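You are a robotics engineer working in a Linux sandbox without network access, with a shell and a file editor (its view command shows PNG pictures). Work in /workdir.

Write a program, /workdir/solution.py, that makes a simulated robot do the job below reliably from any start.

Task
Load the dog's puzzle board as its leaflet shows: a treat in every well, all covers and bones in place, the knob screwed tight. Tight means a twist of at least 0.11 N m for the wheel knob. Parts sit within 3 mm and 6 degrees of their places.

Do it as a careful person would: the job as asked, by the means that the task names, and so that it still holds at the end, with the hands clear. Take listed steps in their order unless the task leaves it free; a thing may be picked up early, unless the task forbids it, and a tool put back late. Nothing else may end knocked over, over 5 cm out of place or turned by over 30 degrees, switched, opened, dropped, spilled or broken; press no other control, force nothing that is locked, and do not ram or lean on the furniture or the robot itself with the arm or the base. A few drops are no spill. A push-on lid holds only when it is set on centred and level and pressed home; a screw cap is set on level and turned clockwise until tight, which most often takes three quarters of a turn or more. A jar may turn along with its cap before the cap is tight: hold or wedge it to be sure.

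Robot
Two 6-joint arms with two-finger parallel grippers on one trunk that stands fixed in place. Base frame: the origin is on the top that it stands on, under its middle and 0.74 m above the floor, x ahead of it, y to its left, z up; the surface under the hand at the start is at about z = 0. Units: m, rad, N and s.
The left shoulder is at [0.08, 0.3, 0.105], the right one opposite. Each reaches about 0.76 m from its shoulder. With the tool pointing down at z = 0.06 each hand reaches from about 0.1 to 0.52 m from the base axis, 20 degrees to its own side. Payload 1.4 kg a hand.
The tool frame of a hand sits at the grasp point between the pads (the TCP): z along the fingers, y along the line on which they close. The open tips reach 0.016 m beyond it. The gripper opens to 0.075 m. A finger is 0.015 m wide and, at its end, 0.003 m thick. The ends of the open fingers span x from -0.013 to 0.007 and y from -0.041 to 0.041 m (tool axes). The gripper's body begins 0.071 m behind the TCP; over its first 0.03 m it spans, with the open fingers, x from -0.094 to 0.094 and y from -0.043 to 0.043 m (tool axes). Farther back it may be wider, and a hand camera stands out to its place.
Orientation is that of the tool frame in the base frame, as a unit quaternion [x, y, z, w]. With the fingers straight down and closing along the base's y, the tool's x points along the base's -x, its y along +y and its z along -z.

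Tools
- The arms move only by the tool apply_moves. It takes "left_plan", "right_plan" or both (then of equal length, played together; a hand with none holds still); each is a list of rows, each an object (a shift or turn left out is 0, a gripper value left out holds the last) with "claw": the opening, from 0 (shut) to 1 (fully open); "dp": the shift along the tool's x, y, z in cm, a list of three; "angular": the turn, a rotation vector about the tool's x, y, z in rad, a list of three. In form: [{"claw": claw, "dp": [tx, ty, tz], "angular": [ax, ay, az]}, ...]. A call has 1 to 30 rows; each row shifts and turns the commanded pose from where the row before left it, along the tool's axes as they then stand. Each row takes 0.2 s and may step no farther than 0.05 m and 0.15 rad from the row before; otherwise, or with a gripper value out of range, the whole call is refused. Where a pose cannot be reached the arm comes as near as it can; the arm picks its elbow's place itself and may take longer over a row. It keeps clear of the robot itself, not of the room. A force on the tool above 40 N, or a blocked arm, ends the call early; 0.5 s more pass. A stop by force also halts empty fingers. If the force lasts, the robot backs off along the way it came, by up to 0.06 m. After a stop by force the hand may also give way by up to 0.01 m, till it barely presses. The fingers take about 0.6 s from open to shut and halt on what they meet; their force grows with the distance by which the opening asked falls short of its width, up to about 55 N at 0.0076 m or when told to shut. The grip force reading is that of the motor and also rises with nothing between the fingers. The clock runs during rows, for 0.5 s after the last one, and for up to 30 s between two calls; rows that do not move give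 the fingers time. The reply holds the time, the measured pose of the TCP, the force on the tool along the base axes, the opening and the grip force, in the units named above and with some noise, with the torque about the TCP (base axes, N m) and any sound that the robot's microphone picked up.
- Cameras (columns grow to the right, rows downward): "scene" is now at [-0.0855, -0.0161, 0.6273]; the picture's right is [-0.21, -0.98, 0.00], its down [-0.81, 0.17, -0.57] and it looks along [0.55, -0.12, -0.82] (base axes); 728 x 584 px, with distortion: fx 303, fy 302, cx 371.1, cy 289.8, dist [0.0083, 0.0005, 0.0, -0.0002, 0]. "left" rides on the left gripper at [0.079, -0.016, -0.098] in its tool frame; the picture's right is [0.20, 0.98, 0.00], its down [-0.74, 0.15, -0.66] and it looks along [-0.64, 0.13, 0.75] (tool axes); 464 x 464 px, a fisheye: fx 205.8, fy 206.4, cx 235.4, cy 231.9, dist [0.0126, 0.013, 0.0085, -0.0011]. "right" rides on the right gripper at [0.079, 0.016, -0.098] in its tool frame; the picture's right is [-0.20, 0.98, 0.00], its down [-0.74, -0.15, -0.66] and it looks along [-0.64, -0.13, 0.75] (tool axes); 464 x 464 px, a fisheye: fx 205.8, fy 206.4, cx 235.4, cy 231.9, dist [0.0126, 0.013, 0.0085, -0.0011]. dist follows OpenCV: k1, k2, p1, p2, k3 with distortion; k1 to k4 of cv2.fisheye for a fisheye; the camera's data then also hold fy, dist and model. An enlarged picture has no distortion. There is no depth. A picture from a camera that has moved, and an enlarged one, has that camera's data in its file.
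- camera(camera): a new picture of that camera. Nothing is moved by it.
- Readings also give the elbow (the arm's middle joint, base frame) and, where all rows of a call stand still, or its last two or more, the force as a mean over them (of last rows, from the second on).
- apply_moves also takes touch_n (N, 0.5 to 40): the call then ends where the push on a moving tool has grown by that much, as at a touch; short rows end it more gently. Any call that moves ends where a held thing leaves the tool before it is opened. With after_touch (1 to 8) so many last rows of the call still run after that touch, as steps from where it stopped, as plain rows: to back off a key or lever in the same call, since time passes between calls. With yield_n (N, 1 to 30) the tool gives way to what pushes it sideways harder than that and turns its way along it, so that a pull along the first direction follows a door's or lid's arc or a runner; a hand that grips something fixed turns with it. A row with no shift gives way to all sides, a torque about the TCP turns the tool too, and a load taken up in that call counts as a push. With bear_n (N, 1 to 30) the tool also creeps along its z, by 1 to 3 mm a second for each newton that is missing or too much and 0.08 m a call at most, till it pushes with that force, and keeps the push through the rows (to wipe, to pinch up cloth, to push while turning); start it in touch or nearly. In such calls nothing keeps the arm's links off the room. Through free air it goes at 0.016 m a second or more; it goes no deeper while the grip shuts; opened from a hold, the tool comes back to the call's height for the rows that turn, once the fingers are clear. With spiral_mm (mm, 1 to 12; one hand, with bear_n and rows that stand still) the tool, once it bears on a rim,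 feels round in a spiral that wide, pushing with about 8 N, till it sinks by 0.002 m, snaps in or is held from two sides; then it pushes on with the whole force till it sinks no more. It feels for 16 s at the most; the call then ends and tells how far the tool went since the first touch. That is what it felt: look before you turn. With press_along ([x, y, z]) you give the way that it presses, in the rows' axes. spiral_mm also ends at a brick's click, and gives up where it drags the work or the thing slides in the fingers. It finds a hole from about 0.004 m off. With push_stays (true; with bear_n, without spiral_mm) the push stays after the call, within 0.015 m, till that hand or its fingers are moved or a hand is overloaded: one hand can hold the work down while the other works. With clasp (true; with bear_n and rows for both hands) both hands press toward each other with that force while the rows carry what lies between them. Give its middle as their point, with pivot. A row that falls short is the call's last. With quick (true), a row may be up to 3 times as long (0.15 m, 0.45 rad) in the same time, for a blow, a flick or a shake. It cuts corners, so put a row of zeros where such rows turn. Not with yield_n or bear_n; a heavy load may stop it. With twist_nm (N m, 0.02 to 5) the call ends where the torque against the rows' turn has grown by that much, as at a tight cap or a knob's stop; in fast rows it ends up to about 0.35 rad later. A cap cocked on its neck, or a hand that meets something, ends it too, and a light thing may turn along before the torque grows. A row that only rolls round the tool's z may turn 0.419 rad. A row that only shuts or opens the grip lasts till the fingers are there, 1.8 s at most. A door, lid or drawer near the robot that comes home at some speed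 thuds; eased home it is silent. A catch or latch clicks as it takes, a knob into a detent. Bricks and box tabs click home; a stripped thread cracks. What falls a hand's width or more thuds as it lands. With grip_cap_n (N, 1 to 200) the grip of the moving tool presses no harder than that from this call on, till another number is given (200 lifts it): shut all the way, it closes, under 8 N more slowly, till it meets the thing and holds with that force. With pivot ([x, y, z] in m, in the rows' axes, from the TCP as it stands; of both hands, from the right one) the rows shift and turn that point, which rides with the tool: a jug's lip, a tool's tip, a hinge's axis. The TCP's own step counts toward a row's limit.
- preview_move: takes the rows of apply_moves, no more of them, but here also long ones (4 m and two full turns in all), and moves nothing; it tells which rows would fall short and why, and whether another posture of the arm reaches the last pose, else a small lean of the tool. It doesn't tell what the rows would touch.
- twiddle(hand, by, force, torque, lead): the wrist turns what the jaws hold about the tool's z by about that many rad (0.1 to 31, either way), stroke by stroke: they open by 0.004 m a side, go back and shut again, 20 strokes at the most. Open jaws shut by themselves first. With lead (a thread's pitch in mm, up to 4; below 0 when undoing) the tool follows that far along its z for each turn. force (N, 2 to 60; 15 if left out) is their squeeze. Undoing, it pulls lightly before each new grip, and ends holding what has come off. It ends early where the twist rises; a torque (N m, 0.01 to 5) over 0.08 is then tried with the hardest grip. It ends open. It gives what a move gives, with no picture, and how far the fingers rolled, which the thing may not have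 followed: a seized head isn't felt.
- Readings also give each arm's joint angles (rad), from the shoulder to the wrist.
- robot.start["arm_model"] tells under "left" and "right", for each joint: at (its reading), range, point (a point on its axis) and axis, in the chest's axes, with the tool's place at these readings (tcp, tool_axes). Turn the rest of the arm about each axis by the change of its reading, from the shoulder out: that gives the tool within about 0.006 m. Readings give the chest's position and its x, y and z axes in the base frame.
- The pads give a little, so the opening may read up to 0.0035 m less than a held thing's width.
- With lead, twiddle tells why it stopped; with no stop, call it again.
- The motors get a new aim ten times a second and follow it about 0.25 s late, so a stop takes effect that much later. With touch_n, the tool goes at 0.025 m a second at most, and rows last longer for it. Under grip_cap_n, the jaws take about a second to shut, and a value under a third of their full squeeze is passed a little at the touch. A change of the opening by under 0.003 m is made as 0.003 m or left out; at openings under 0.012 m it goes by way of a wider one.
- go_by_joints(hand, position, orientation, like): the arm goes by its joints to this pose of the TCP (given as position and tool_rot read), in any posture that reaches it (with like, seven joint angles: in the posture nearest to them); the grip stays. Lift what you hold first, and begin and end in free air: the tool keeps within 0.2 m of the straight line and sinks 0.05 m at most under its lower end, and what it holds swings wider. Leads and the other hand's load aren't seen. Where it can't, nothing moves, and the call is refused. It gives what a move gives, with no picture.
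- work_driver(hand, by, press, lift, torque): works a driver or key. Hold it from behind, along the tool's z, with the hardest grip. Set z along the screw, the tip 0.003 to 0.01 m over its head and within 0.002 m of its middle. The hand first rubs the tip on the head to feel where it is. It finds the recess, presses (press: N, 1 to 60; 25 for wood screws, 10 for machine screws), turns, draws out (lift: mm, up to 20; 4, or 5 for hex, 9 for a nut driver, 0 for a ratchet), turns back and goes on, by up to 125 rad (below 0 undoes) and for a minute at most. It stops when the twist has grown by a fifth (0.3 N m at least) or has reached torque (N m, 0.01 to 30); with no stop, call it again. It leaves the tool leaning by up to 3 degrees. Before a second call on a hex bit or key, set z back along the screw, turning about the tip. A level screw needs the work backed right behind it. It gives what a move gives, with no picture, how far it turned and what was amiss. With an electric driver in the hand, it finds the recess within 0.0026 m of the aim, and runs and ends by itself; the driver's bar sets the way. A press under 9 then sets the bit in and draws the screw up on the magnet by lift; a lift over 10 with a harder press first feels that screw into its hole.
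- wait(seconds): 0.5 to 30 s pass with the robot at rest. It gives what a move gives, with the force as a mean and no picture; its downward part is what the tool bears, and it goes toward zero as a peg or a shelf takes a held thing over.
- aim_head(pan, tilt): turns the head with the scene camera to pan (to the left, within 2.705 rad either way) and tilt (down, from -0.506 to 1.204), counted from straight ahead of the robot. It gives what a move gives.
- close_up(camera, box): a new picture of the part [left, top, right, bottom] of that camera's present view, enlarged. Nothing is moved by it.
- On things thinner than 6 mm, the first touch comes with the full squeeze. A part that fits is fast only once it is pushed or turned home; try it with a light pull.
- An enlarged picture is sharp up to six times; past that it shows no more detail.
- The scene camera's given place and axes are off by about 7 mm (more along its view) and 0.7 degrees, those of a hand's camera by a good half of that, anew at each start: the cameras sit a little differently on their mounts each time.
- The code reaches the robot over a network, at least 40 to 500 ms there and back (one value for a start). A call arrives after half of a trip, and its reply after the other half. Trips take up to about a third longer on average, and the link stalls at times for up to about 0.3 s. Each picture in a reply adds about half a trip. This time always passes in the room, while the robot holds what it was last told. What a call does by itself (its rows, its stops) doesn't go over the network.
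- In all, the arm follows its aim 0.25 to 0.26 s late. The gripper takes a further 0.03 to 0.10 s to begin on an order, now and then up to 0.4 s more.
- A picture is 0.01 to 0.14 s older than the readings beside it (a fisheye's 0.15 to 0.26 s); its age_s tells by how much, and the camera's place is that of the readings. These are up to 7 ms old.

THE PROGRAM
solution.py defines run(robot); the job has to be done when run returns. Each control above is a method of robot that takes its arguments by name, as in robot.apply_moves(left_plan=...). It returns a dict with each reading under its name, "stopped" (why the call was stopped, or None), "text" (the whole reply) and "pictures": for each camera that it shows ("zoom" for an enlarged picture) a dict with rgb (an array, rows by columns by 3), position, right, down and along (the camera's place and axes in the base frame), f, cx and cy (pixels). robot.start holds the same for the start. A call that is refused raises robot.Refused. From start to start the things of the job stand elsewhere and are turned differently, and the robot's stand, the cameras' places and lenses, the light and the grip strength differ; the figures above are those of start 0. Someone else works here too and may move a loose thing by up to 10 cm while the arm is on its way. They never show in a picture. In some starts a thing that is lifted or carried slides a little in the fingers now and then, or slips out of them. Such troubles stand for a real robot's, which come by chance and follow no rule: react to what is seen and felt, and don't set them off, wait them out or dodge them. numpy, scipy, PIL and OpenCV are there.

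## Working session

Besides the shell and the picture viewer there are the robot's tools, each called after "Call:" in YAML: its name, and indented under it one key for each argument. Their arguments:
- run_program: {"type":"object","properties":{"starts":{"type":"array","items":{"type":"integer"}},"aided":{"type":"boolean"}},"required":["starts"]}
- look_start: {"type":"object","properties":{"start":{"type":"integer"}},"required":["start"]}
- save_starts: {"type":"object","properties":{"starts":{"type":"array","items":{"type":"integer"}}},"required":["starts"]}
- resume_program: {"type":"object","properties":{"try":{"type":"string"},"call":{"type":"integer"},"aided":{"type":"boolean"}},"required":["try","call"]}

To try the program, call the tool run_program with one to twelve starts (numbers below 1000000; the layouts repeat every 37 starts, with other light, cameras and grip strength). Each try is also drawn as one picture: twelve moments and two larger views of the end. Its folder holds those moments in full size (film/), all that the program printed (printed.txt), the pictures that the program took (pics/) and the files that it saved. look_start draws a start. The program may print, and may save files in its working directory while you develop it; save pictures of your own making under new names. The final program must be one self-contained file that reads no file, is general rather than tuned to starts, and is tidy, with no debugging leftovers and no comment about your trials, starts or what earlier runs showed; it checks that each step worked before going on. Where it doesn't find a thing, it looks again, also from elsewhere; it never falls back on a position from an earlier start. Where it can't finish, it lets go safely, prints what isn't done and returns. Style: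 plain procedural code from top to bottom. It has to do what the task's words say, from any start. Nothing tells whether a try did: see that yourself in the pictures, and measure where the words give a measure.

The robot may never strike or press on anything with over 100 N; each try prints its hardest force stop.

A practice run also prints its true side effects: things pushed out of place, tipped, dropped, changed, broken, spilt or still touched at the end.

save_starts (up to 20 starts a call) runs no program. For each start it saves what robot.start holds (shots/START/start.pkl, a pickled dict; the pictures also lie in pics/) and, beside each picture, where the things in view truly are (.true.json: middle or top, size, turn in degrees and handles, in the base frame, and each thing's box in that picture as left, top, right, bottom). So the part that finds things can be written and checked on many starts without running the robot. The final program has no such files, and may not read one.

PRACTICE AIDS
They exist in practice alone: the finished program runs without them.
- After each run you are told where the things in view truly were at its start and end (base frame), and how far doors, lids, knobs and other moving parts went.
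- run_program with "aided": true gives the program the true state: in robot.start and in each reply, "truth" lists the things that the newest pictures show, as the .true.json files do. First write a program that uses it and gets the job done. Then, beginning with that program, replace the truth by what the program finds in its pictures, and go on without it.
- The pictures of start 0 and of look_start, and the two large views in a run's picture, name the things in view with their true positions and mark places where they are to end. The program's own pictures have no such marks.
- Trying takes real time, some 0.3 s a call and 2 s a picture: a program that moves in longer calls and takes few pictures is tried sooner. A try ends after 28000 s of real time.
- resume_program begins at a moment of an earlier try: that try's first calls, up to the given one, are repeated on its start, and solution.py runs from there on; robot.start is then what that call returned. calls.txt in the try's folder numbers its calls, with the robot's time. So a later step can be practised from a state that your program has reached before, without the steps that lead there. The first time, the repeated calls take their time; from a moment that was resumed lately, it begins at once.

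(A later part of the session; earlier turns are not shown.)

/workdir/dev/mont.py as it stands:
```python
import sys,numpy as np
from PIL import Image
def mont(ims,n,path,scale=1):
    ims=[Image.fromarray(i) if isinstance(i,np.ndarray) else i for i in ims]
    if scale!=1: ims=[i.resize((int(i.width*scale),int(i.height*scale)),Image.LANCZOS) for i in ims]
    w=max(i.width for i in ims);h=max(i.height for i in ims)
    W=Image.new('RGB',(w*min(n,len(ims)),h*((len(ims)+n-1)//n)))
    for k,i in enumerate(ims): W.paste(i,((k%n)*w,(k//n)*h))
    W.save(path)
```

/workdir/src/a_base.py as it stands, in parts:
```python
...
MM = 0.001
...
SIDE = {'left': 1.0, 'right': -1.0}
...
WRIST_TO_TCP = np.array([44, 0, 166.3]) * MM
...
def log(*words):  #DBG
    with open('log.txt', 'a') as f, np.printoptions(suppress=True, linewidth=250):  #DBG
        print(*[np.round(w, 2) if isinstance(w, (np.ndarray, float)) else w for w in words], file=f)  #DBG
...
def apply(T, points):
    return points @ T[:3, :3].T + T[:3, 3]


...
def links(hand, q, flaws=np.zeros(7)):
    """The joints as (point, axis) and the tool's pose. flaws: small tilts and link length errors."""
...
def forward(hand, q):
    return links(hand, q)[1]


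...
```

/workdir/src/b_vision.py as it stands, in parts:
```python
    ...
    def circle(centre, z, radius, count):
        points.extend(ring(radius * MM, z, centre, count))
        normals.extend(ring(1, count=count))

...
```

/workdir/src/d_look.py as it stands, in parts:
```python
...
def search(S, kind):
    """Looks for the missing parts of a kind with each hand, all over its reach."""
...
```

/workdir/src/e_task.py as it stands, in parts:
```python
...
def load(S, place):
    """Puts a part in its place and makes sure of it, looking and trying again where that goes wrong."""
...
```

```bash
cd /workdir && cat dev/lib.py | head -60; python - <<'E'
import pickle, collections, re
for r in ('020_start10','020_start1'):
    out=pickle.load(open(f'runs/{r}/previews.pkl','rb'))
    print(len(out), sum(t is not None for _,_,t in out))
    c=collections.Counter(re.sub(r'[\d.]+','N',re.sub(r'^row [\d, ]+','',t)) for _,_,t in out if t)
    for k,v in c.most_common(12): print(v,k)
    for _,_,t in [o for o in out if o[2]][:6]: print(t)
E
```

```text
import sys,glob; sys.path.insert(0,'/workdir/dev')
exec(''.join(open(f).read() for f in sorted(glob.glob('/workdir/src/[a-z]_*.py'))))
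from mont import mont
np.set_printoptions(linewidth=220,suppress=True,precision=2)
def log(*w): pass
def keep(*a,**k): pass
def kept(run,*tags):
    out=[]
    with open(f'/workdir/runs/{run}/kept.pkl','rb') as f:
        while True:
            try: d=pickle.load(f)
            except EOFError: return out
            if not tags or d['tag'] in tags: d['run']=run; out.append(d)
def pic_of(d):
    raw=dict(d['raw']); raw['rgb']=cv2.imdecode(raw['rgb'],1); p=develop(raw,d['gains'],d['pose'],d.get('near_fingers') or ())
    if d.get('board_pose') is not None: p['board_pose']=d['board_pose']
    return p
def dots(im,uv,c):
    for u in uv: cv2.circle(im,tuple(int(round(x)) for x in u),0,c,1)
def draw(pic,kind,P,reach=3,text=''):
    im=np.clip(pic['rgb'],0,255).astype(np.uint8).copy(); T=inv(pic['pose'])@P
    _,uv,n=part_outline(pic,kind,T); pts,seen,n,w=part_edges(pic,kind,T,reach)
    dots(im,uv,(0,255,255)); dots(im,seen,(255,255,0)); cv2.putText(im,text,(5,20),0,.6,(255,255,255),2)
    return im
def drawb(pic,T,text=''):
    im=np.clip(pic['rgb'],0,255).astype(np.uint8).copy()
    if T is not None: dots(im,board_outline(pic,T)[1],(0,255,255)); dots(im,board_edges(pic,T,2)[1],(255,0,0))
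    cv2.putText(im,text,(5,20),0,.6,(255,255,255),2); return im
import zlib
def state(run,n): return pickle.loads(zlib.decompress(open(f'/workdir/runs/{run}/states/{n}','rb').read()))
520 275
134 (row N: the arm would meet the robot's body; short by N m and N rad; another posture of the arm reaches the last pose)
57 (row N: the arm would meet the robot's body; short by N m and N rad; no clear posture reaches the last pose from here)
23 (row N: the arm would meet the robot's body; short by N m and N rad; no clear posture reaches the last pose from here; it does with the tool turned by [-N, N, N] rad about the base axes)
16 (row N: the arm would meet the robot's body; short by N m and N rad; no clear posture reaches the last pose from here; it does with the tool turned by [-N, N, -N] rad about the base axes)
14 (row N: the arm would meet the robot's body; short by N m and N rad; no clear posture reaches the last pose from here; it does with the tool turned by [N, N, N] rad about the base axes)
7 (row N: the arm would meet the robot's body; short by N m and N rad; no clear posture reaches the last pose from here; it does with the tool turned by [-N, -N, N] rad about the base axes)
6 (row N: the arm would meet the robot's body; short by N m and N rad; no clear posture reaches the last pose from here; it does with the tool turned by [N, -N, N] rad about the base axes)
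5 (row N: the arm would meet the robot's body; short by N m and N rad; no clear posture reaches the last pose from here; it does with the tool turned by [N, N, -N] rad about the base axes)
5 (row N: the arm would meet the other arm; short by N m and N rad; another posture of the arm reaches the last pose)
3 (row N: the arm would meet the robot's body; short by N m and N rad; no clear posture reaches the last pose from here; it does with the tool turned by [-N, -N, -N] rad about the base axes)
3 (row N: the arm would meet the robot's body; short by N m and N rad; no clear posture reaches the last pose from here; it does with the tool turned by [N, -N, -N] rad about the base axes)
2 (row N: the arm would meet the other arm; short by N m and N rad; no clear posture reaches the last pose from here; it does with the tool turned by [N, N, N] rad about the base axes)
row 6, 7, 8, 9, 10, 11, 12, 13, 14, 15, 16, 17, 18, 19, 20, 21, 22, 23, 24, 25, 26 (row 6: the arm would meet the robot's body; short by 0.035 m and 0.07 rad; no clear posture reaches the last pose from here; it does with the tool turned by [0.262, 0.052, -0.035] rad about the base axes)
row 18, 19, 20 (row 18: the arm would meet the robot's body; short by 0.018 m and 0.541 rad; another posture of the arm reaches the last pose)
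row 8, 9, 13, 19, 20, 21, 22, 23, 24, 25, 26 (row 8: the arm would meet the robot's body; short by 0.021 m and 0.035 rad; no clear posture reaches the last pose from here; it does with the tool turned by [-0.227, 0.087, -0.07] rad about the base axes)
row 8, 14, 15, 26 (row 8: the arm would meet the robot's body; short by 0.01 m and 0.0 rad; no clear posture reaches the last pose from here; it does with the tool turned by [-0.192, 0.14, 0.105] rad about the base axes)
row 12, 13, 14, 15, 16, 17, 18, 19, 20, 21, 22, 23, 24, 25, 26 (row 12: the arm would meet the robot's body; short by 0.026 m and 0.192 rad; no clear posture reaches the last pose from here)
row 16, 17, 18, 19, 20, 21, 22, 23, 24, 25, 26 (row 16: the arm would meet the robot's body; short by 0.005 m and 0.052 rad; another posture of the arm reaches the last pose)
520 286
153 (row N: the arm would meet the robot's body; short by N m and N rad; another posture of the arm reaches the last pose)
52 (row N: the arm would meet the robot's body; short by N m and N rad; no clear posture reaches the last pose from here)
18 (row N: the arm would meet the robot's body; short by N m and N rad; no clear posture reaches the last pose from here; it does with the tool turned by [-N, N, N] rad about the base axes)
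17 (row N: the arm would meet the robot's body; short by N m and N rad; no clear posture reaches the last pose from here; it does with the tool turned by [-N, N, -N] rad about the base axes)
10 (row N: the arm would meet the robot's body; short by N m and N rad; no clear posture reaches the last pose from here; it does with the tool turned by [-N, -N, N] rad about the base axes)
9 (row N: the arm would meet the robot's body; short by N m and N rad; no clear posture reaches the last pose from here; it does with the tool turned by [N, N, N] rad about the base axes)
8 (row N: the arm would meet the robot's body; short by N m and N rad; no clear posture reaches the last pose from here; it does with the tool turned by [N, N, -N] rad about the base axes)
8 (row N: the arm would meet the robot's body; short by N m and N rad; no clear posture reaches the last pose from here; it does with the tool turned by [-N, -N, -N] rad about the base axes)
4 (row N: the arm would meet the robot's body; short by N m and N rad; no clear posture reaches the last pose from here; it does with the tool turned by [N, -N, N] rad about the base axes)
3 (row N: the arm would meet the robot's body; short by N m and N rad; no clear posture reaches the last pose from here; it does with the tool turned by [N, -N, -N] rad about the base axes)
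3 (row N: the arm would meet the other arm; short by N m and N rad; another posture of the arm reaches the last pose)
1 (row N: the arm would meet the other arm; short by N m and N rad; no clear posture reaches the last pose from here; it does with the tool turned by [-N, N, -N] rad about the base axes)
row 7, 14, 15, 16, 17 (row 7: the arm would meet the robot's body; short by 0.005 m and 0.0 rad; another posture of the arm reaches the last pose)
row 11, 12, 18, 19, 20, 21, 22, 23, 25, 26 (row 11: the arm would meet the robot's body; short by 0.009 m and 0.052 rad; another posture of the arm reaches the last pose)
row 3, 4, 5, 6, 7, 8, 9, 10, 11, 12, 13, 14, 15, 16, 17, 18, 19, 20, 21, 22, 23, 24, 25, 26 (row 3: the arm would meet the robot's body; short by 0.05 m and 0.052 rad; no clear posture reaches the last pose from here; it does with the tool turned by [-0.105, -0.209, 0.105] rad about the base axes)
row 18, 19, 20, 21, 22 (row 18: the arm would meet the robot's body; short by 0.022 m and 0.227 rad; another posture of the arm reaches the last pose)
row 6, 7, 8, 9, 10, 11, 12, 13, 14, 15, 16, 17, 18, 19, 20, 21, 22 (row 6: the arm would meet the robot's body; short by 0.036 m and 0.052 rad; another posture of the arm reaches the last pose)
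row 15, 16, 17, 20, 24, 25, 26 (row 15: the arm would meet the robot's body; short by 0.011 m and 0.192 rad; no clear posture reaches the last pose from here)
```

```bash
cd /workdir && cat > dev/coll.py <<'E'
from lib import *
import re
def dataset():
    rows=[]
    for r in ('020_start10','020_start1'):
        for hand,path,t in pickle.load(open(f'/workdir/runs/{r}/previews.pkl','rb')):
            bad=set(); why=''
            if t:
                if t.startswith('refused'): continue
                bad={int(x) for x in re.findall(r'\d+',t.split('(')[0])}; why=t
                if 'other arm' in t or 'body' not in t: continue
            m=re.search(r'short by ([\d.]+) m and ([\d.]+) rad',why)
            for k,q in enumerate(path):
                if k<6: continue
                first = bad and (k+1)==min(bad)
                rows.append((r,hand,q,(k+1) in bad, k in bad, float(m.group(1)) if first else np.nan,float(m.group(2)) if first else np.nan))
    return rows
if __name__=='__main__':
    rows=dataset(); y=np.array([r[3] for r in rows]); prev=np.array([r[4] for r in rows]); print(len(rows),y.mean(),(y&~prev).sum())
    T=np.array([forward(r[1],r[2]) for r in rows]); s=np.array([SIDE[r[1]] for r in rows]); Q=np.array([r[2] for r in rows])
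    im=np.full((900,1500,3),255,np.uint8)
    def px(x,y_,o): return (int(o+ 620-y_*1100),int(600-x*1500))
    W=T[:,:3,3]-T[:,:3,:3]@WRIST_TO_TCP
    for t,w,ss,b,p in zip(T,W,s,y,prev):
        if b and p: continue
        cv2.circle(im,(int(100+ t[1,3]*ss*1100+100),int(600-t[0,3]*1500)),2 if b else 1,(0,0,255) if b else (0,160,0),-1)
        cv2.circle(im,(int(850+ w[1]*ss*1100+100),int(600-w[0]*1500)),2 if b else 1,(0,0,255) if b else (0,160,0),-1)
    for o in (200,950):
        cv2.circle(im,(o,600),4,(0,0,0),-1); cv2.circle(im,(int(o+.3*1100),int(600-.06*1500)),4,(0,0,0),-1)
    cv2.imwrite('/workdir/pics/coll.png',im)
    for lo in np.arange(1.8,3.05,.1):
        m=(Q[:,2]>lo)&(Q[:,2]<lo+.1)&~(y&prev); print(round(lo,1),m.sum(),y[m].mean().round(2))
E
cd dev && python coll.py
```

```text
20580 0.30296404275996114 760
1.8 982 0.03
1.9 1263 0.02
2.0 1527 0.01
2.1 1822 0.03
2.2 1886 0.02
2.3 1577 0.06
2.4 1011 0.13
2.5 480 0.28
2.6 146 0.51
2.7 30 0.57
2.8 1 1.0
2.9 1 1.0
3.0 0 nan/workdir/dev/coll.py:32: RuntimeWarning: Mean of empty slice.
  m=(Q[:,2]>lo)&(Q[:,2]<lo+.1)&~(y&prev); print(round(lo,1),m.sum(),y[m].mean().round(2))
numpy/_core/_methods.py:144: RuntimeWarning: invalid value encountered in scalar divide
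  ret = ret.dtype.type(ret / rcount)
```

View /workdir/pics/coll.png

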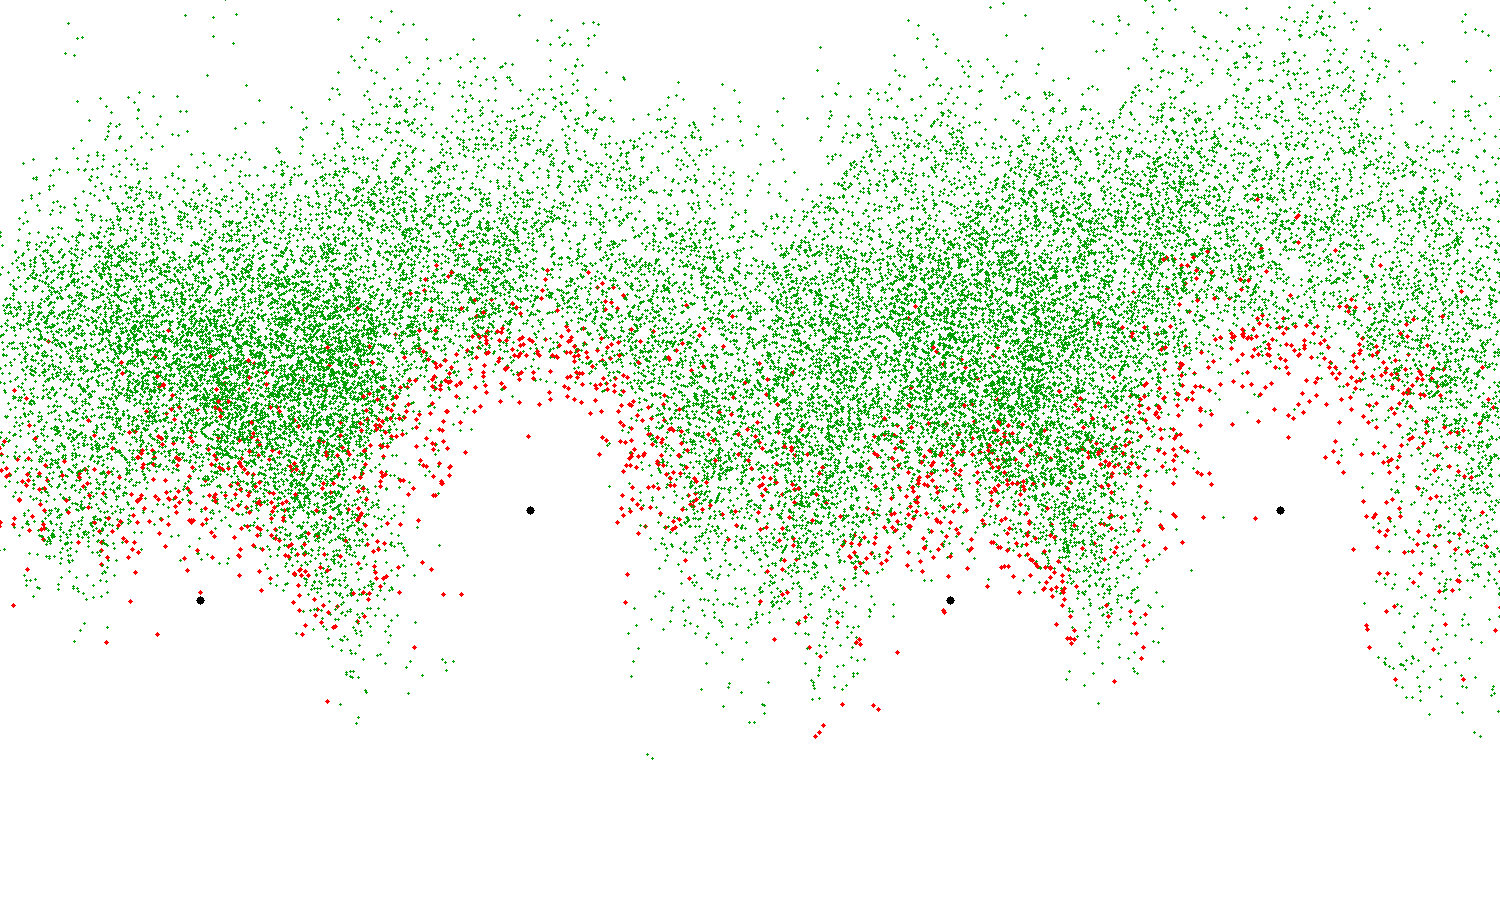

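```bash
cd /workdir && cat > dev/coll2.py <<'E'
from coll import *
from scipy.optimize import minimize
rows=dataset(); y=np.array([r[3] for r in rows]); prev=np.array([r[4] for r in rows])
use=~(y&prev); rows=[r for r,u in zip(rows,use) if u]; y=y[use]
T=np.array([forward(r[1],r[2]) for r in rows]); s=np.array([SIDE[r[1]] for r in rows]); Q=np.array([r[2] for r in rows])
J=np.array([[p for p,_ in links(r[1],r[2])[0]] for r in rows]); F=J[:,0]
np.savez('/tmp/coll.npz',T=T,s=s,Q=Q,J=J,y=y)
# carving: for each tool point, how near OK postures come to foot axis / mast, by height
def seg(p,a,b):
    d=b-a; t=np.clip(((p-a)*d).sum(-1)/(d*d).sum(-1),0,1); return np.linalg.norm(p-a-t[...,None]*d,axis=-1)
near_foot=np.hypot(*(T[:,:2,3]-F[:,:2]).T)<0.27
near_foot&=T[:,1,3]*s>0.15
names=dict(tcp=(0,0,0),rail_p=(-30,43,-85),rail_m=(-30,-43,-85),back=(-94,0,-85),cam=(85,-16,-98),wrist=(-44,0,-166),mid=(-44,0,-110),front=(0,0,-85))
for n,p in names.items():
    P=np.array([apply(t,np.array(p)*MM*[1,ss,1]) for t,ss in zip(T,s)])
    r=np.hypot(*(P[:,:2]-F[:,:2]).T); u=seg(P,J[:,1],J[:,2])
    print(n,'foot ok min by z',[round(r[~y&(P[:,2]>z)&(P[:,2]<z+.04)].min(initial=9)*1000) for z in np.arange(0,.32,.04)],'upper',np.sort(u[~y])[:3]*1000)
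    mx=[]
    for z in np.arange(0,.32,.04):
        m=~y&(P[:,2]>z)&(P[:,2]<z+.04)&(abs(P[:,1])<.03); mx.append(round(P[m,0].min(initial=9)*1000))
    print('     mast min x by z',mx)
E
cd dev && python coll2.py
```

```text
tcp foot ok min by z [75, 86, 74, 88, 9000, 9000, 9000, 9000] upper [54.11 62.52 64.5 ]
     mast min x by z [53, 62, 24, 24, 9000, 9000, 9000, 9000]
rail_p foot ok min by z [9000, 105, 85, 85, 67, 79, 9000, 9000] upper [67.55 71.4  71.97]
     mast min x by z [9000, 104, 94, 46, 48, 29, 9000, 9000]
rail_m foot ok min by z [9000, 124, 88, 81, 66, 60, 9000, 9000] upper [73.87 74.98 75.18]
     mast min x by z [9000, 157, 56, 39, 23, -9, 9000, 9000]
back foot ok min by z [140, 110, 125, 120, 93, 127, 142, 9000] upper [101.52 106.54 106.6 ]
     mast min x by z [212, 41, 9, 3, -3, -7, 12, 9000]
cam foot ok min by z [9000, 70, 72, 41, 12, 6, 115, 9000] upper [43.66 43.92 45.67]
     mast min x by z [9000, 46, 9, -37, -7, -17, -33, 9000]
wrist foot ok min by z [9000, 9000, 9000, 110, 107, 94, 52, 68] upper [102.11 119.59 119.88]
     mast min x by z [9000, 9000, 9000, 38, 31, 13, 13, 39]
mid foot ok min by z [9000, 210, 115, 121, 98, 74, 99, 9000] upper [ 95.45 106.56 108.86]
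     mast min x by z [9000, 224, 69, 48, 44, 35, 88, 9000]
front foot ok min by z [9000, 9000, 104, 77, 49, 66, 9000, 9000] upper [73.86 75.49 78.79]
     mast min x by z [9000, 9000, 21, 38, 32, 23, 9000, 9000]
```

```bash
cd /workdir && cat > dev/coll3.py <<'E'
import numpy as np,sys
from scipy.optimize import least_squares
np.set_printoptions(linewidth=200,suppress=True,precision=1)
d=np.load('/tmp/coll.npz'); T,s,Q,J,y=[d[k] for k in 'TsQJy']
def seg(p,a,b):
    d=b-a; t=np.clip(((p-a)*d).sum(-1)/(d*d).sum(-1),0,1); return np.linalg.norm(p-a-t[...,None]*d,axis=-1)
H0=np.array([[0,0,0,30],[-30,30,-85,30],[-30,-30,-85,30],[-70,0,-85,40],[75,-16,-98,20],[-44,0,-166,45],[20,0,-85,30],[-44,0,-230,40]],float)
O0=np.array([0,0, 0,0, 45, 120, 25, 0,0, 0,0,25, 0,0],float)
def clear(x,m):
    H=x[:32].reshape(8,4); O=x[32:]
    t=T[m]; ss=s[m]; j=J[m]*1000; q=Q[m]
    loc=H[None,:,:3]*np.stack([np.ones_like(ss),np.where(True,ss,1),np.ones_like(ss)],1)[:,None]
    P=np.einsum('nij,nkj->nki',t[:,:3,:3],loc)+t[:,None,:3,3]*1000
    out=np.stack([np.cos(q[:,0]),np.sin(q[:,0]),0*q[:,0]],1)
    a=j[:,0]*[1,1,0]+[O[0],0,0]; b=j[:,0]*[1,1,0]+out*O[2]+[0,0,O[5]]
    foot=seg(P,a[:,None],b[:,None])-O[4]
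    upper=seg(P,j[:,None,1],j[:,None,2])-O[6]
    mast=seg(P,np.array([O[7],0,0]),np.array([O[9]-80,0,500]))-O[11]
    return np.stack([foot,upper,mast],-1)-H[None,:,3,None]
x0=np.r_[H0.ravel(),O0]; x=x0.copy(); allm=np.ones(len(y),bool)
for it,w in enumerate((12,6,4,3)):
    c=clear(x,allm).min((1,2)); m=y|(c<np.percentile(c[~y],25))
    def res(x):
        c=clear(x,m).reshape(m.sum(),-1); c=-np.log(np.exp(-np.clip(c,-60,200)/2).sum(1))*2
        z=np.where(y[m],c,-c)/w; l=np.logaddexp(0,z); l=6*np.log1p(l/6)
        return np.r_[np.sqrt(2*l*np.where(y[m],3,1)),(x-x0)/15]
    x=least_squares(res,x,max_nfev=25,x_scale=10,diff_step=None).x
    c=clear(x,allm); cm=c.min((1,2))
    print(w,'missed',[(cm[y]>k).mean().round(3)*100 for k in (0,5,10,15,25)],'false',[(cm[~y]<k).mean().round(3)*100 for k in (-10,-5,0,5,10,15)],flush=True)
print(x[:32].reshape(8,4)); print(x[32:])
k=c[y].reshape(y.sum(),-1).argmin(1); print(np.bincount(k,minlength=24).reshape(8,3))
bad=y&(cm>12)
for t,q,ss,cc in list(zip(T[bad],Q[bad],s[bad],cm[bad]))[:25]: print(t[:3,3]*1000*[1,ss,1],np.degrees(q),round(cc))
np.save('/tmp/collx.npy',x)
E
cd dev && time python coll3.py
```

```text
12 missed [np.float64(24.3), np.float64(15.299999999999999), np.float64(10.299999999999999), np.float64(7.6), np.float64(6.2)] false [np.float64(0.6), np.float64(1.2), np.float64(2.1999999999999997), np.float64(4.0), np.float64(6.6000000000000005), np.float64(9.8)]
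6 missed [np.float64(19.900000000000002), np.float64(12.4), np.float64(8.799999999999999), np.float64(7.199999999999999), np.float64(6.3)] false [np.float64(0.5), np.float64(1.0999999999999999), np.float64(2.1999999999999997), np.float64(4.1000000000000005), np.float64(7.199999999999999), np.float64(10.6)]
4 missed [np.float64(18.6), np.float64(11.600000000000001), np.float64(8.4), np.float64(7.199999999999999), np.float64(6.3)] false [np.float64(0.5), np.float64(1.0999999999999999), np.float64(2.1999999999999997), np.float64(4.3), np.float64(7.5), np.float64(11.0)]
3 missed [np.float64(17.5), np.float64(11.4), np.float64(8.6), np.float64(7.199999999999999), np.float64(6.3)] false [np.float64(0.5), np.float64(1.0999999999999999), np.float64(2.3), np.float64(4.3), np.float64(7.6), np.float64(11.1)]
[[  -7.5  -27.8  -24.3   53.8]
 [ -12.5   35.   -25.6   46.7]
 [ -79.7  -60.2  -69.2   31.6]
 [ -79.8  -11.1  -76.7   37.6]
 [  89.6  -19.2 -121.4   33.9]
 [ -78.5   44.8  -88.9   49.5]
 [  13.    -6.2  -83.9   20.6]
 [ -42.5    0.6 -229.6   37.9]]
[ -33.3   -0.   -68.9    0.    97.    65.7   23.5   24.    -0.  -121.5    0.    21.1    0.     0. ]
[[93 25 84]
 [97 38 23]
 [10 12 93]
 [ 0  0 17]
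 [30 85 72]
 [16 30 35]
 [ 0  0  0]
 [ 0  0  0]]
[  73.7 -146.2   42.6] [-94.3  43.   64.4  72.8  -1.3  80.6] 41
[  55.9 -151.9   41.5] [-88.2  36.6  74.4  58.1  19.   59.6] 60
[101.4 129.9 101.3] [-103.6  -11.4  125.5   75.5  -15.5   57.7] 12
[  87.3 -104.5   20.6] [-93.1  43.1  70.7  70.7  -5.3  50.2] 28
[ 84.  168.3  33.6] [-73.9  20.  121.   75.5   3.4  -4.6] 21
[  54.3 -168.6   69.2] [-100.6   48.4   52.1   80.6  -13.3   85.5] 46
[129.8 392.6  66.7] [ 62.5 -22.  136.3  69.    1.2 -20.7] 16
[ 172.2 -137.3   39.4] [-87.3  51.   56.1  78.5 -18.1  72.3] 78
[  46.6 -154.9   38.1] [-90.6  36.8  74.9  54.1  12.7  41.1] 63
[-31.8 195.4  84.9] [-114.3   -8.5  126.1   75.9    7.1  -27.4] 19
[  97.1 -180.1   31. ] [-84.1  50.6  52.2  74.5  18.7  81.9] 93
[  67.1 -164.3   69.5] [-82.9  33.7  74.9  55.5  30.   60.3] 79
[  79.5 -155.5   73.1] [-99.8  40.8  66.6  72.4 -19.5  90.7] 28
[ 134.3 -158.    15. ] [-86.7  53.   53.3  74.8  -2.5  67.3] 94
[  83.5 -156.7   43.4] [-91.6  41.9  65.5  69.4 -26.8 -83.1] 82
[ 100.8 -183.6   18.5] [ 97.4  51.6  60.9  67.8  21.8 -89.1] 60
[  40.1 -142.2   20.6] [92.5 41.5 70.5 69.5 14.5 96. ] 46
[  83.5 -173.    63.5] [80.7 50.1 47.7 82.4 -3.4 87.3] 101
[  86.2 -180.6   53.8] [ 81.3  45.8  57.1  76.4  -1.9 109.4] 99
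[  89.8 -140.1   25. ] [85.2 40.2 71.7 66.6 12.5 83.4] 70
[ 108.8 -185.6   36.7] [84.6 42.8 65.5 52.7  3.7 10.7] 51
[  79.6 -139.1   55.1] [ 91.6  49.9  49.3  81.4   0.6 -42.6] 64
[  20.6 -157.2   73.4] [ 89.3  36.1  69.1  64.  -28.9 -68.6] 58
[   8.1 -185.9   74.8] [ 89.9  40.1  63.4  60.9 -31.2 -61.7] 84
[ 105.4 -178.    57.1] [88.7 36.4 72.8 51.6 22.7 48. ] 57
real	0m44.246s
user	0m51.253s
sys	0m1.479s
```

```bash
cd /workdir && cat > dev/coll4.py <<'E'
from lib import *
np.set_printoptions(linewidth=200,suppress=True,precision=1)
d=np.load('/tmp/coll.npz'); T,s,Q,J,y=[d[k] for k in 'TsQJy']
keepm=T[:,1,3]*s>-0.125   # leave out those near the other arm
T,s,Q,J,y=[v[keepm] for v in (T,s,Q,J,y)]
def seg(p,a,b):
    d=b-a; t=np.clip(((p-a)*d).sum(-1)/(d*d).sum(-1),0,1); return np.linalg.norm(p-a-t[...,None]*d,axis=-1)
# hand spheres, mirrored in y: x, y, z, r
H0=np.array([[-5,40,-5,8],[-25,45,-45,10],[-80,45,-80,15],[85,-16,-110,20],[0,40,-80,10],[-44,0,-166,40],[-44,0,-240,40]],float)
O0=np.array([0,0,45,120,35, 20,-100,35, 0,0, 40,40],float)
def clear(x,m):
    H=x[:28].reshape(7,4); O=x[28:]
    H=np.vstack([H,H[[0,1,2,4]]*[1,-1,1,1],(H[2]*[1,0,1,1])[None]])
    t=T[m]; ss=s[m]; j=J[m]*1000; q=Q[m]
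    loc=H[None,:,:3]*np.stack([np.ones_like(ss),ss,np.ones_like(ss)],1)[:,None]
    P=np.einsum('nij,nkj->nki',t[:,:3,:3],loc)+t[:,None,:3,3]*1000
    out=np.stack([np.cos(q[:,0]),np.sin(q[:,0]),0*q[:,0]],1)
    a=j[:,0]*[1,1,0]+[O[0],0,0]; b=j[:,0]*[1,1,0]+out*O[1]+[0,0,O[3]]
    foot=seg(P,a[:,None],b[:,None])-O[2]
    upper=seg(P,j[:,None,1],j[:,None,2])-O[4]
    A,B=np.array([O[5],0,0]),np.array([O[6],0,500])
    mast=seg(P,A,B)-O[7]
    c=(np.stack([foot,upper,mast],-1)-H[None,:,3,None]).reshape(len(t),-1)
    arm=np.stack([j[:,2]+(j[:,3]-j[:,2])*u for u in (0,.25,.5,.75,1)],1)
    return np.hstack([c,seg(arm,A,B)-O[7]-O[10]])
x0=np.r_[H0.ravel(),O0]; x=x0.copy(); allm=np.ones(len(y),bool)
for it,w in enumerate((10,5,3)):
    c=clear(x,allm).min(1); m=y|(c<np.percentile(c[~y],25))
    def res(x):
        c=clear(x,m); c=-np.log(np.exp(-np.clip(c,-60,200)/1.5).sum(1))*1.5
        z=np.where(y[m],c,-c)/w; l=np.logaddexp(0,z); l=6*np.log1p(l/6)
        return np.r_[np.sqrt(2*l*np.where(y[m],3,1)),(x-x0)/10]
    x=least_squares(res,x,max_nfev=25,x_scale=10).x
    c=clear(x,allm); cm=c.min(1)
    print(w,'missed',np.array([(cm[y]>k).mean()*100 for k in (0,5,10,15,25)]),'false',np.array([(cm[~y]<k).mean()*100 for k in (-10,-5,0,5,10,15)]),flush=True)
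print(x[:28].reshape(7,4)); print(x[28:])
k=np.bincount(c[y].argmin(1),minlength=41); print(k[:36].reshape(12,3).T,k[36:])
bad=y&(cm>10)
for t,q,ss,cc,k in list(zip(T[bad],Q[bad],s[bad],cm[bad],c[bad].argmin(1)))[:25]: print(t[:3,3]*1000*[1,ss,1],np.degrees(q)*[ss,1,1,1,ss,ss],round(cc),divmod(k,3))
bad=~y&(cm<-10)
for t,q,ss,cc,k in list(zip(T[bad],Q[bad],s[bad],cm[bad],c[bad].argmin(1)))[:15]: print('F',t[:3,3]*1000*[1,ss,1],np.degrees(q)*[ss,1,1,1,ss,ss],round(cc),divmod(k,3))
np.save('/tmp/collx.npy',x)
E
cd dev && time python coll4.py | sed 's/np.int64//g'
```

```text
10 missed [17.8  7.9  3.5  1.4  0.4] false [ 0.5  1.   2.   4.1  6.9 10.4]
5 missed [13.5  6.5  2.4  0.8  0.4] false [ 0.3  0.8  1.9  4.   7.3 11.1]
3 missed [12.1  5.6  2.4  0.8  0.4] false [ 0.3  0.9  2.   4.2  7.6 11.3]
[[  -6.5   37.5   -7.9   26.1]
 [ -47.8   42.7  -35.1   22.2]
 [ -79.1   52.5  -73.2   25.4]
 [  86.4  -18.5 -121.1   23.3]
 [   0.2   59.6  -62.1   18.1]
 [ -42.4    0.2 -165.4   37.5]
 [ -51.7   53.4 -235.1   43.3]]
[ -31.8  -67.5  106.9   67.1   36.5   35.3 -174.5   22.     0.    -0.    37.5   40. ]
[[85  7 18 27  2  0  0 66  6  9  4  0]
 [15  5 26 92 26  0  0  7  5  9 28  0]
 [13  2 23 57  1  0  8 35 11 76 24 17]] [0 1 2 2 0]
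[ 88.2 442.2  65.2] [ 56.  -20.4 136.7  67.9  -6.6  57.7] 10 ((7), (0))
[143.4 -33.   12.5] [-82.4   3.8 131.7  13.8 -21.2 -31.3] 12 ((3), (2))
[101.4 129.9 101.3] [-103.6  -11.4  125.5   75.5  -15.5   57.7] 21 ((2), (2))
[  87.3 -104.5   20.6] [-93.1  43.1  70.7  70.7  -5.3  50.2] 34 ((10), (2))
[ 84.  168.3  33.6] [-73.9  20.  121.   75.5   3.4  -4.6] 26 ((9), (2))
[129.8 392.6  66.7] [ 62.5 -22.  136.3  69.    1.2 -20.7] 10 ((0), (0))
[-31.8 195.4  84.9] [-114.3   -8.5  126.1   75.9    7.1  -27.4] 12 ((0), (0))
[ 49.4 150.2  58.4] [-68.4  -2.8 130.4  69.8  13.7 -36.9] 12 ((0), (0))
[  58.3 -119.4   20. ] [-87.7  45.3  65.3  69.2  -0.1 -25.1] 11 ((3), (2))
[ -3.6 112.5  36.3] [-77.6 -14.3 144.6  51.6  21.8 -84.8] 19 ((1), (0))
[ 119.8 -101.6   35.5] [-95.   50.1  61.9  82.2 -21.5  55.3] 44 ((12), (1))
[ 28.5 -83.7  27.7] [-99.4  41.5  71.5  72.4  -3.2  30.6] 13 ((10), (2))
[ 81.8 140.3 107.3] [-105.1  -12.2  123.2   78.2  -10.5   48.3] 23 ((2), (2))
[ 79.  164.4  73.6] [-53.   -4.8 130.1  74.9  14.7 -34.7] 13 ((0), (0))
[ 60.8 144.2  58.8] [-93.1 -25.8 138.4  60.4   8.3  49.7] 13 ((7), (0))
[  81.5 -109.7   13.2] [-84.6  42.   72.5  64.3  -0.6 -25. ] 11 ((3), (2))
[-10.  105.4  47. ] [-115.1  -10.3  130.9   63.2  -21.  -100.4] 13 ((9), (2))
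F [69.2 59.1 75.9] [ -89.1   -4.8  119.1   68.7  -16.3 -100.6] -26 ((3), (2))
F [72.2 45.7 51.2] [-88.7  -1.4 121.7  60.1 -17.  -91.2] -16 ((3), (2))
F [171.8 426.9  36.9] [  0.2 -32.7 159.7  52.3 -32.5  91.2] -25 ((9), (0))
F [ 64.3 453.7  32.3] [103.2 -41.2 153.3  48.4  24.8  49.9] -25 ((3), (0))
F [ 78.  449.9  29. ] [ 96.8 -43.6 154.9  47.1  22.6  44.1] -34 ((3), (0))
F [ 66.  400.1  80.7] [ 90.8 -41.  139.9  72.6  -6.9 -38.6] -13 ((0), (0))
F [-41.2 230.6  63.8] [-127.1  -12.3  133.5   70.9    6.4  -27.6] -19 ((0), (0))
F [-41.8 223.6  55.5] [-123.3   -2.5  130.9   71.4    9.   -23.3] -19 ((0), (0))
F [-47.  223.9  48.9] [-128.1   -4.6  132.3   68.1    6.9  -23.1] -17 ((0), (0))
F [ 71.8 400.2  76.9] [103.3  -5.  130.4  79.1   7.7 -16.4] -13 ((0), (0))
F [175.4 160.8  25.3] [-40.4 -38.8 155.5  35.7  18.5  31.2] -10 ((3), (0))
F [ 33.9 -53.3  87. ] [-95.    3.9 110.6  38.9  -3.5  -7.1] -12 ((10), (2))
F [148.4 244.1  25. ] [-16.6 -24.6 147.4  59.7   1.6 -32.4] -11 ((0), (0))
F [135.9 284.1  35.7] [  7.1 -10.2 142.2  68.    5.1 -13.6] -21 ((0), (0))
F [ 67.3 475.9  56.9] [132.7 -18.3 148.1  58.6  32.3 -74.6] -21 ((2), (0))
real	0m49.225s
user	0m54.704s
sys	0m1.795s
```

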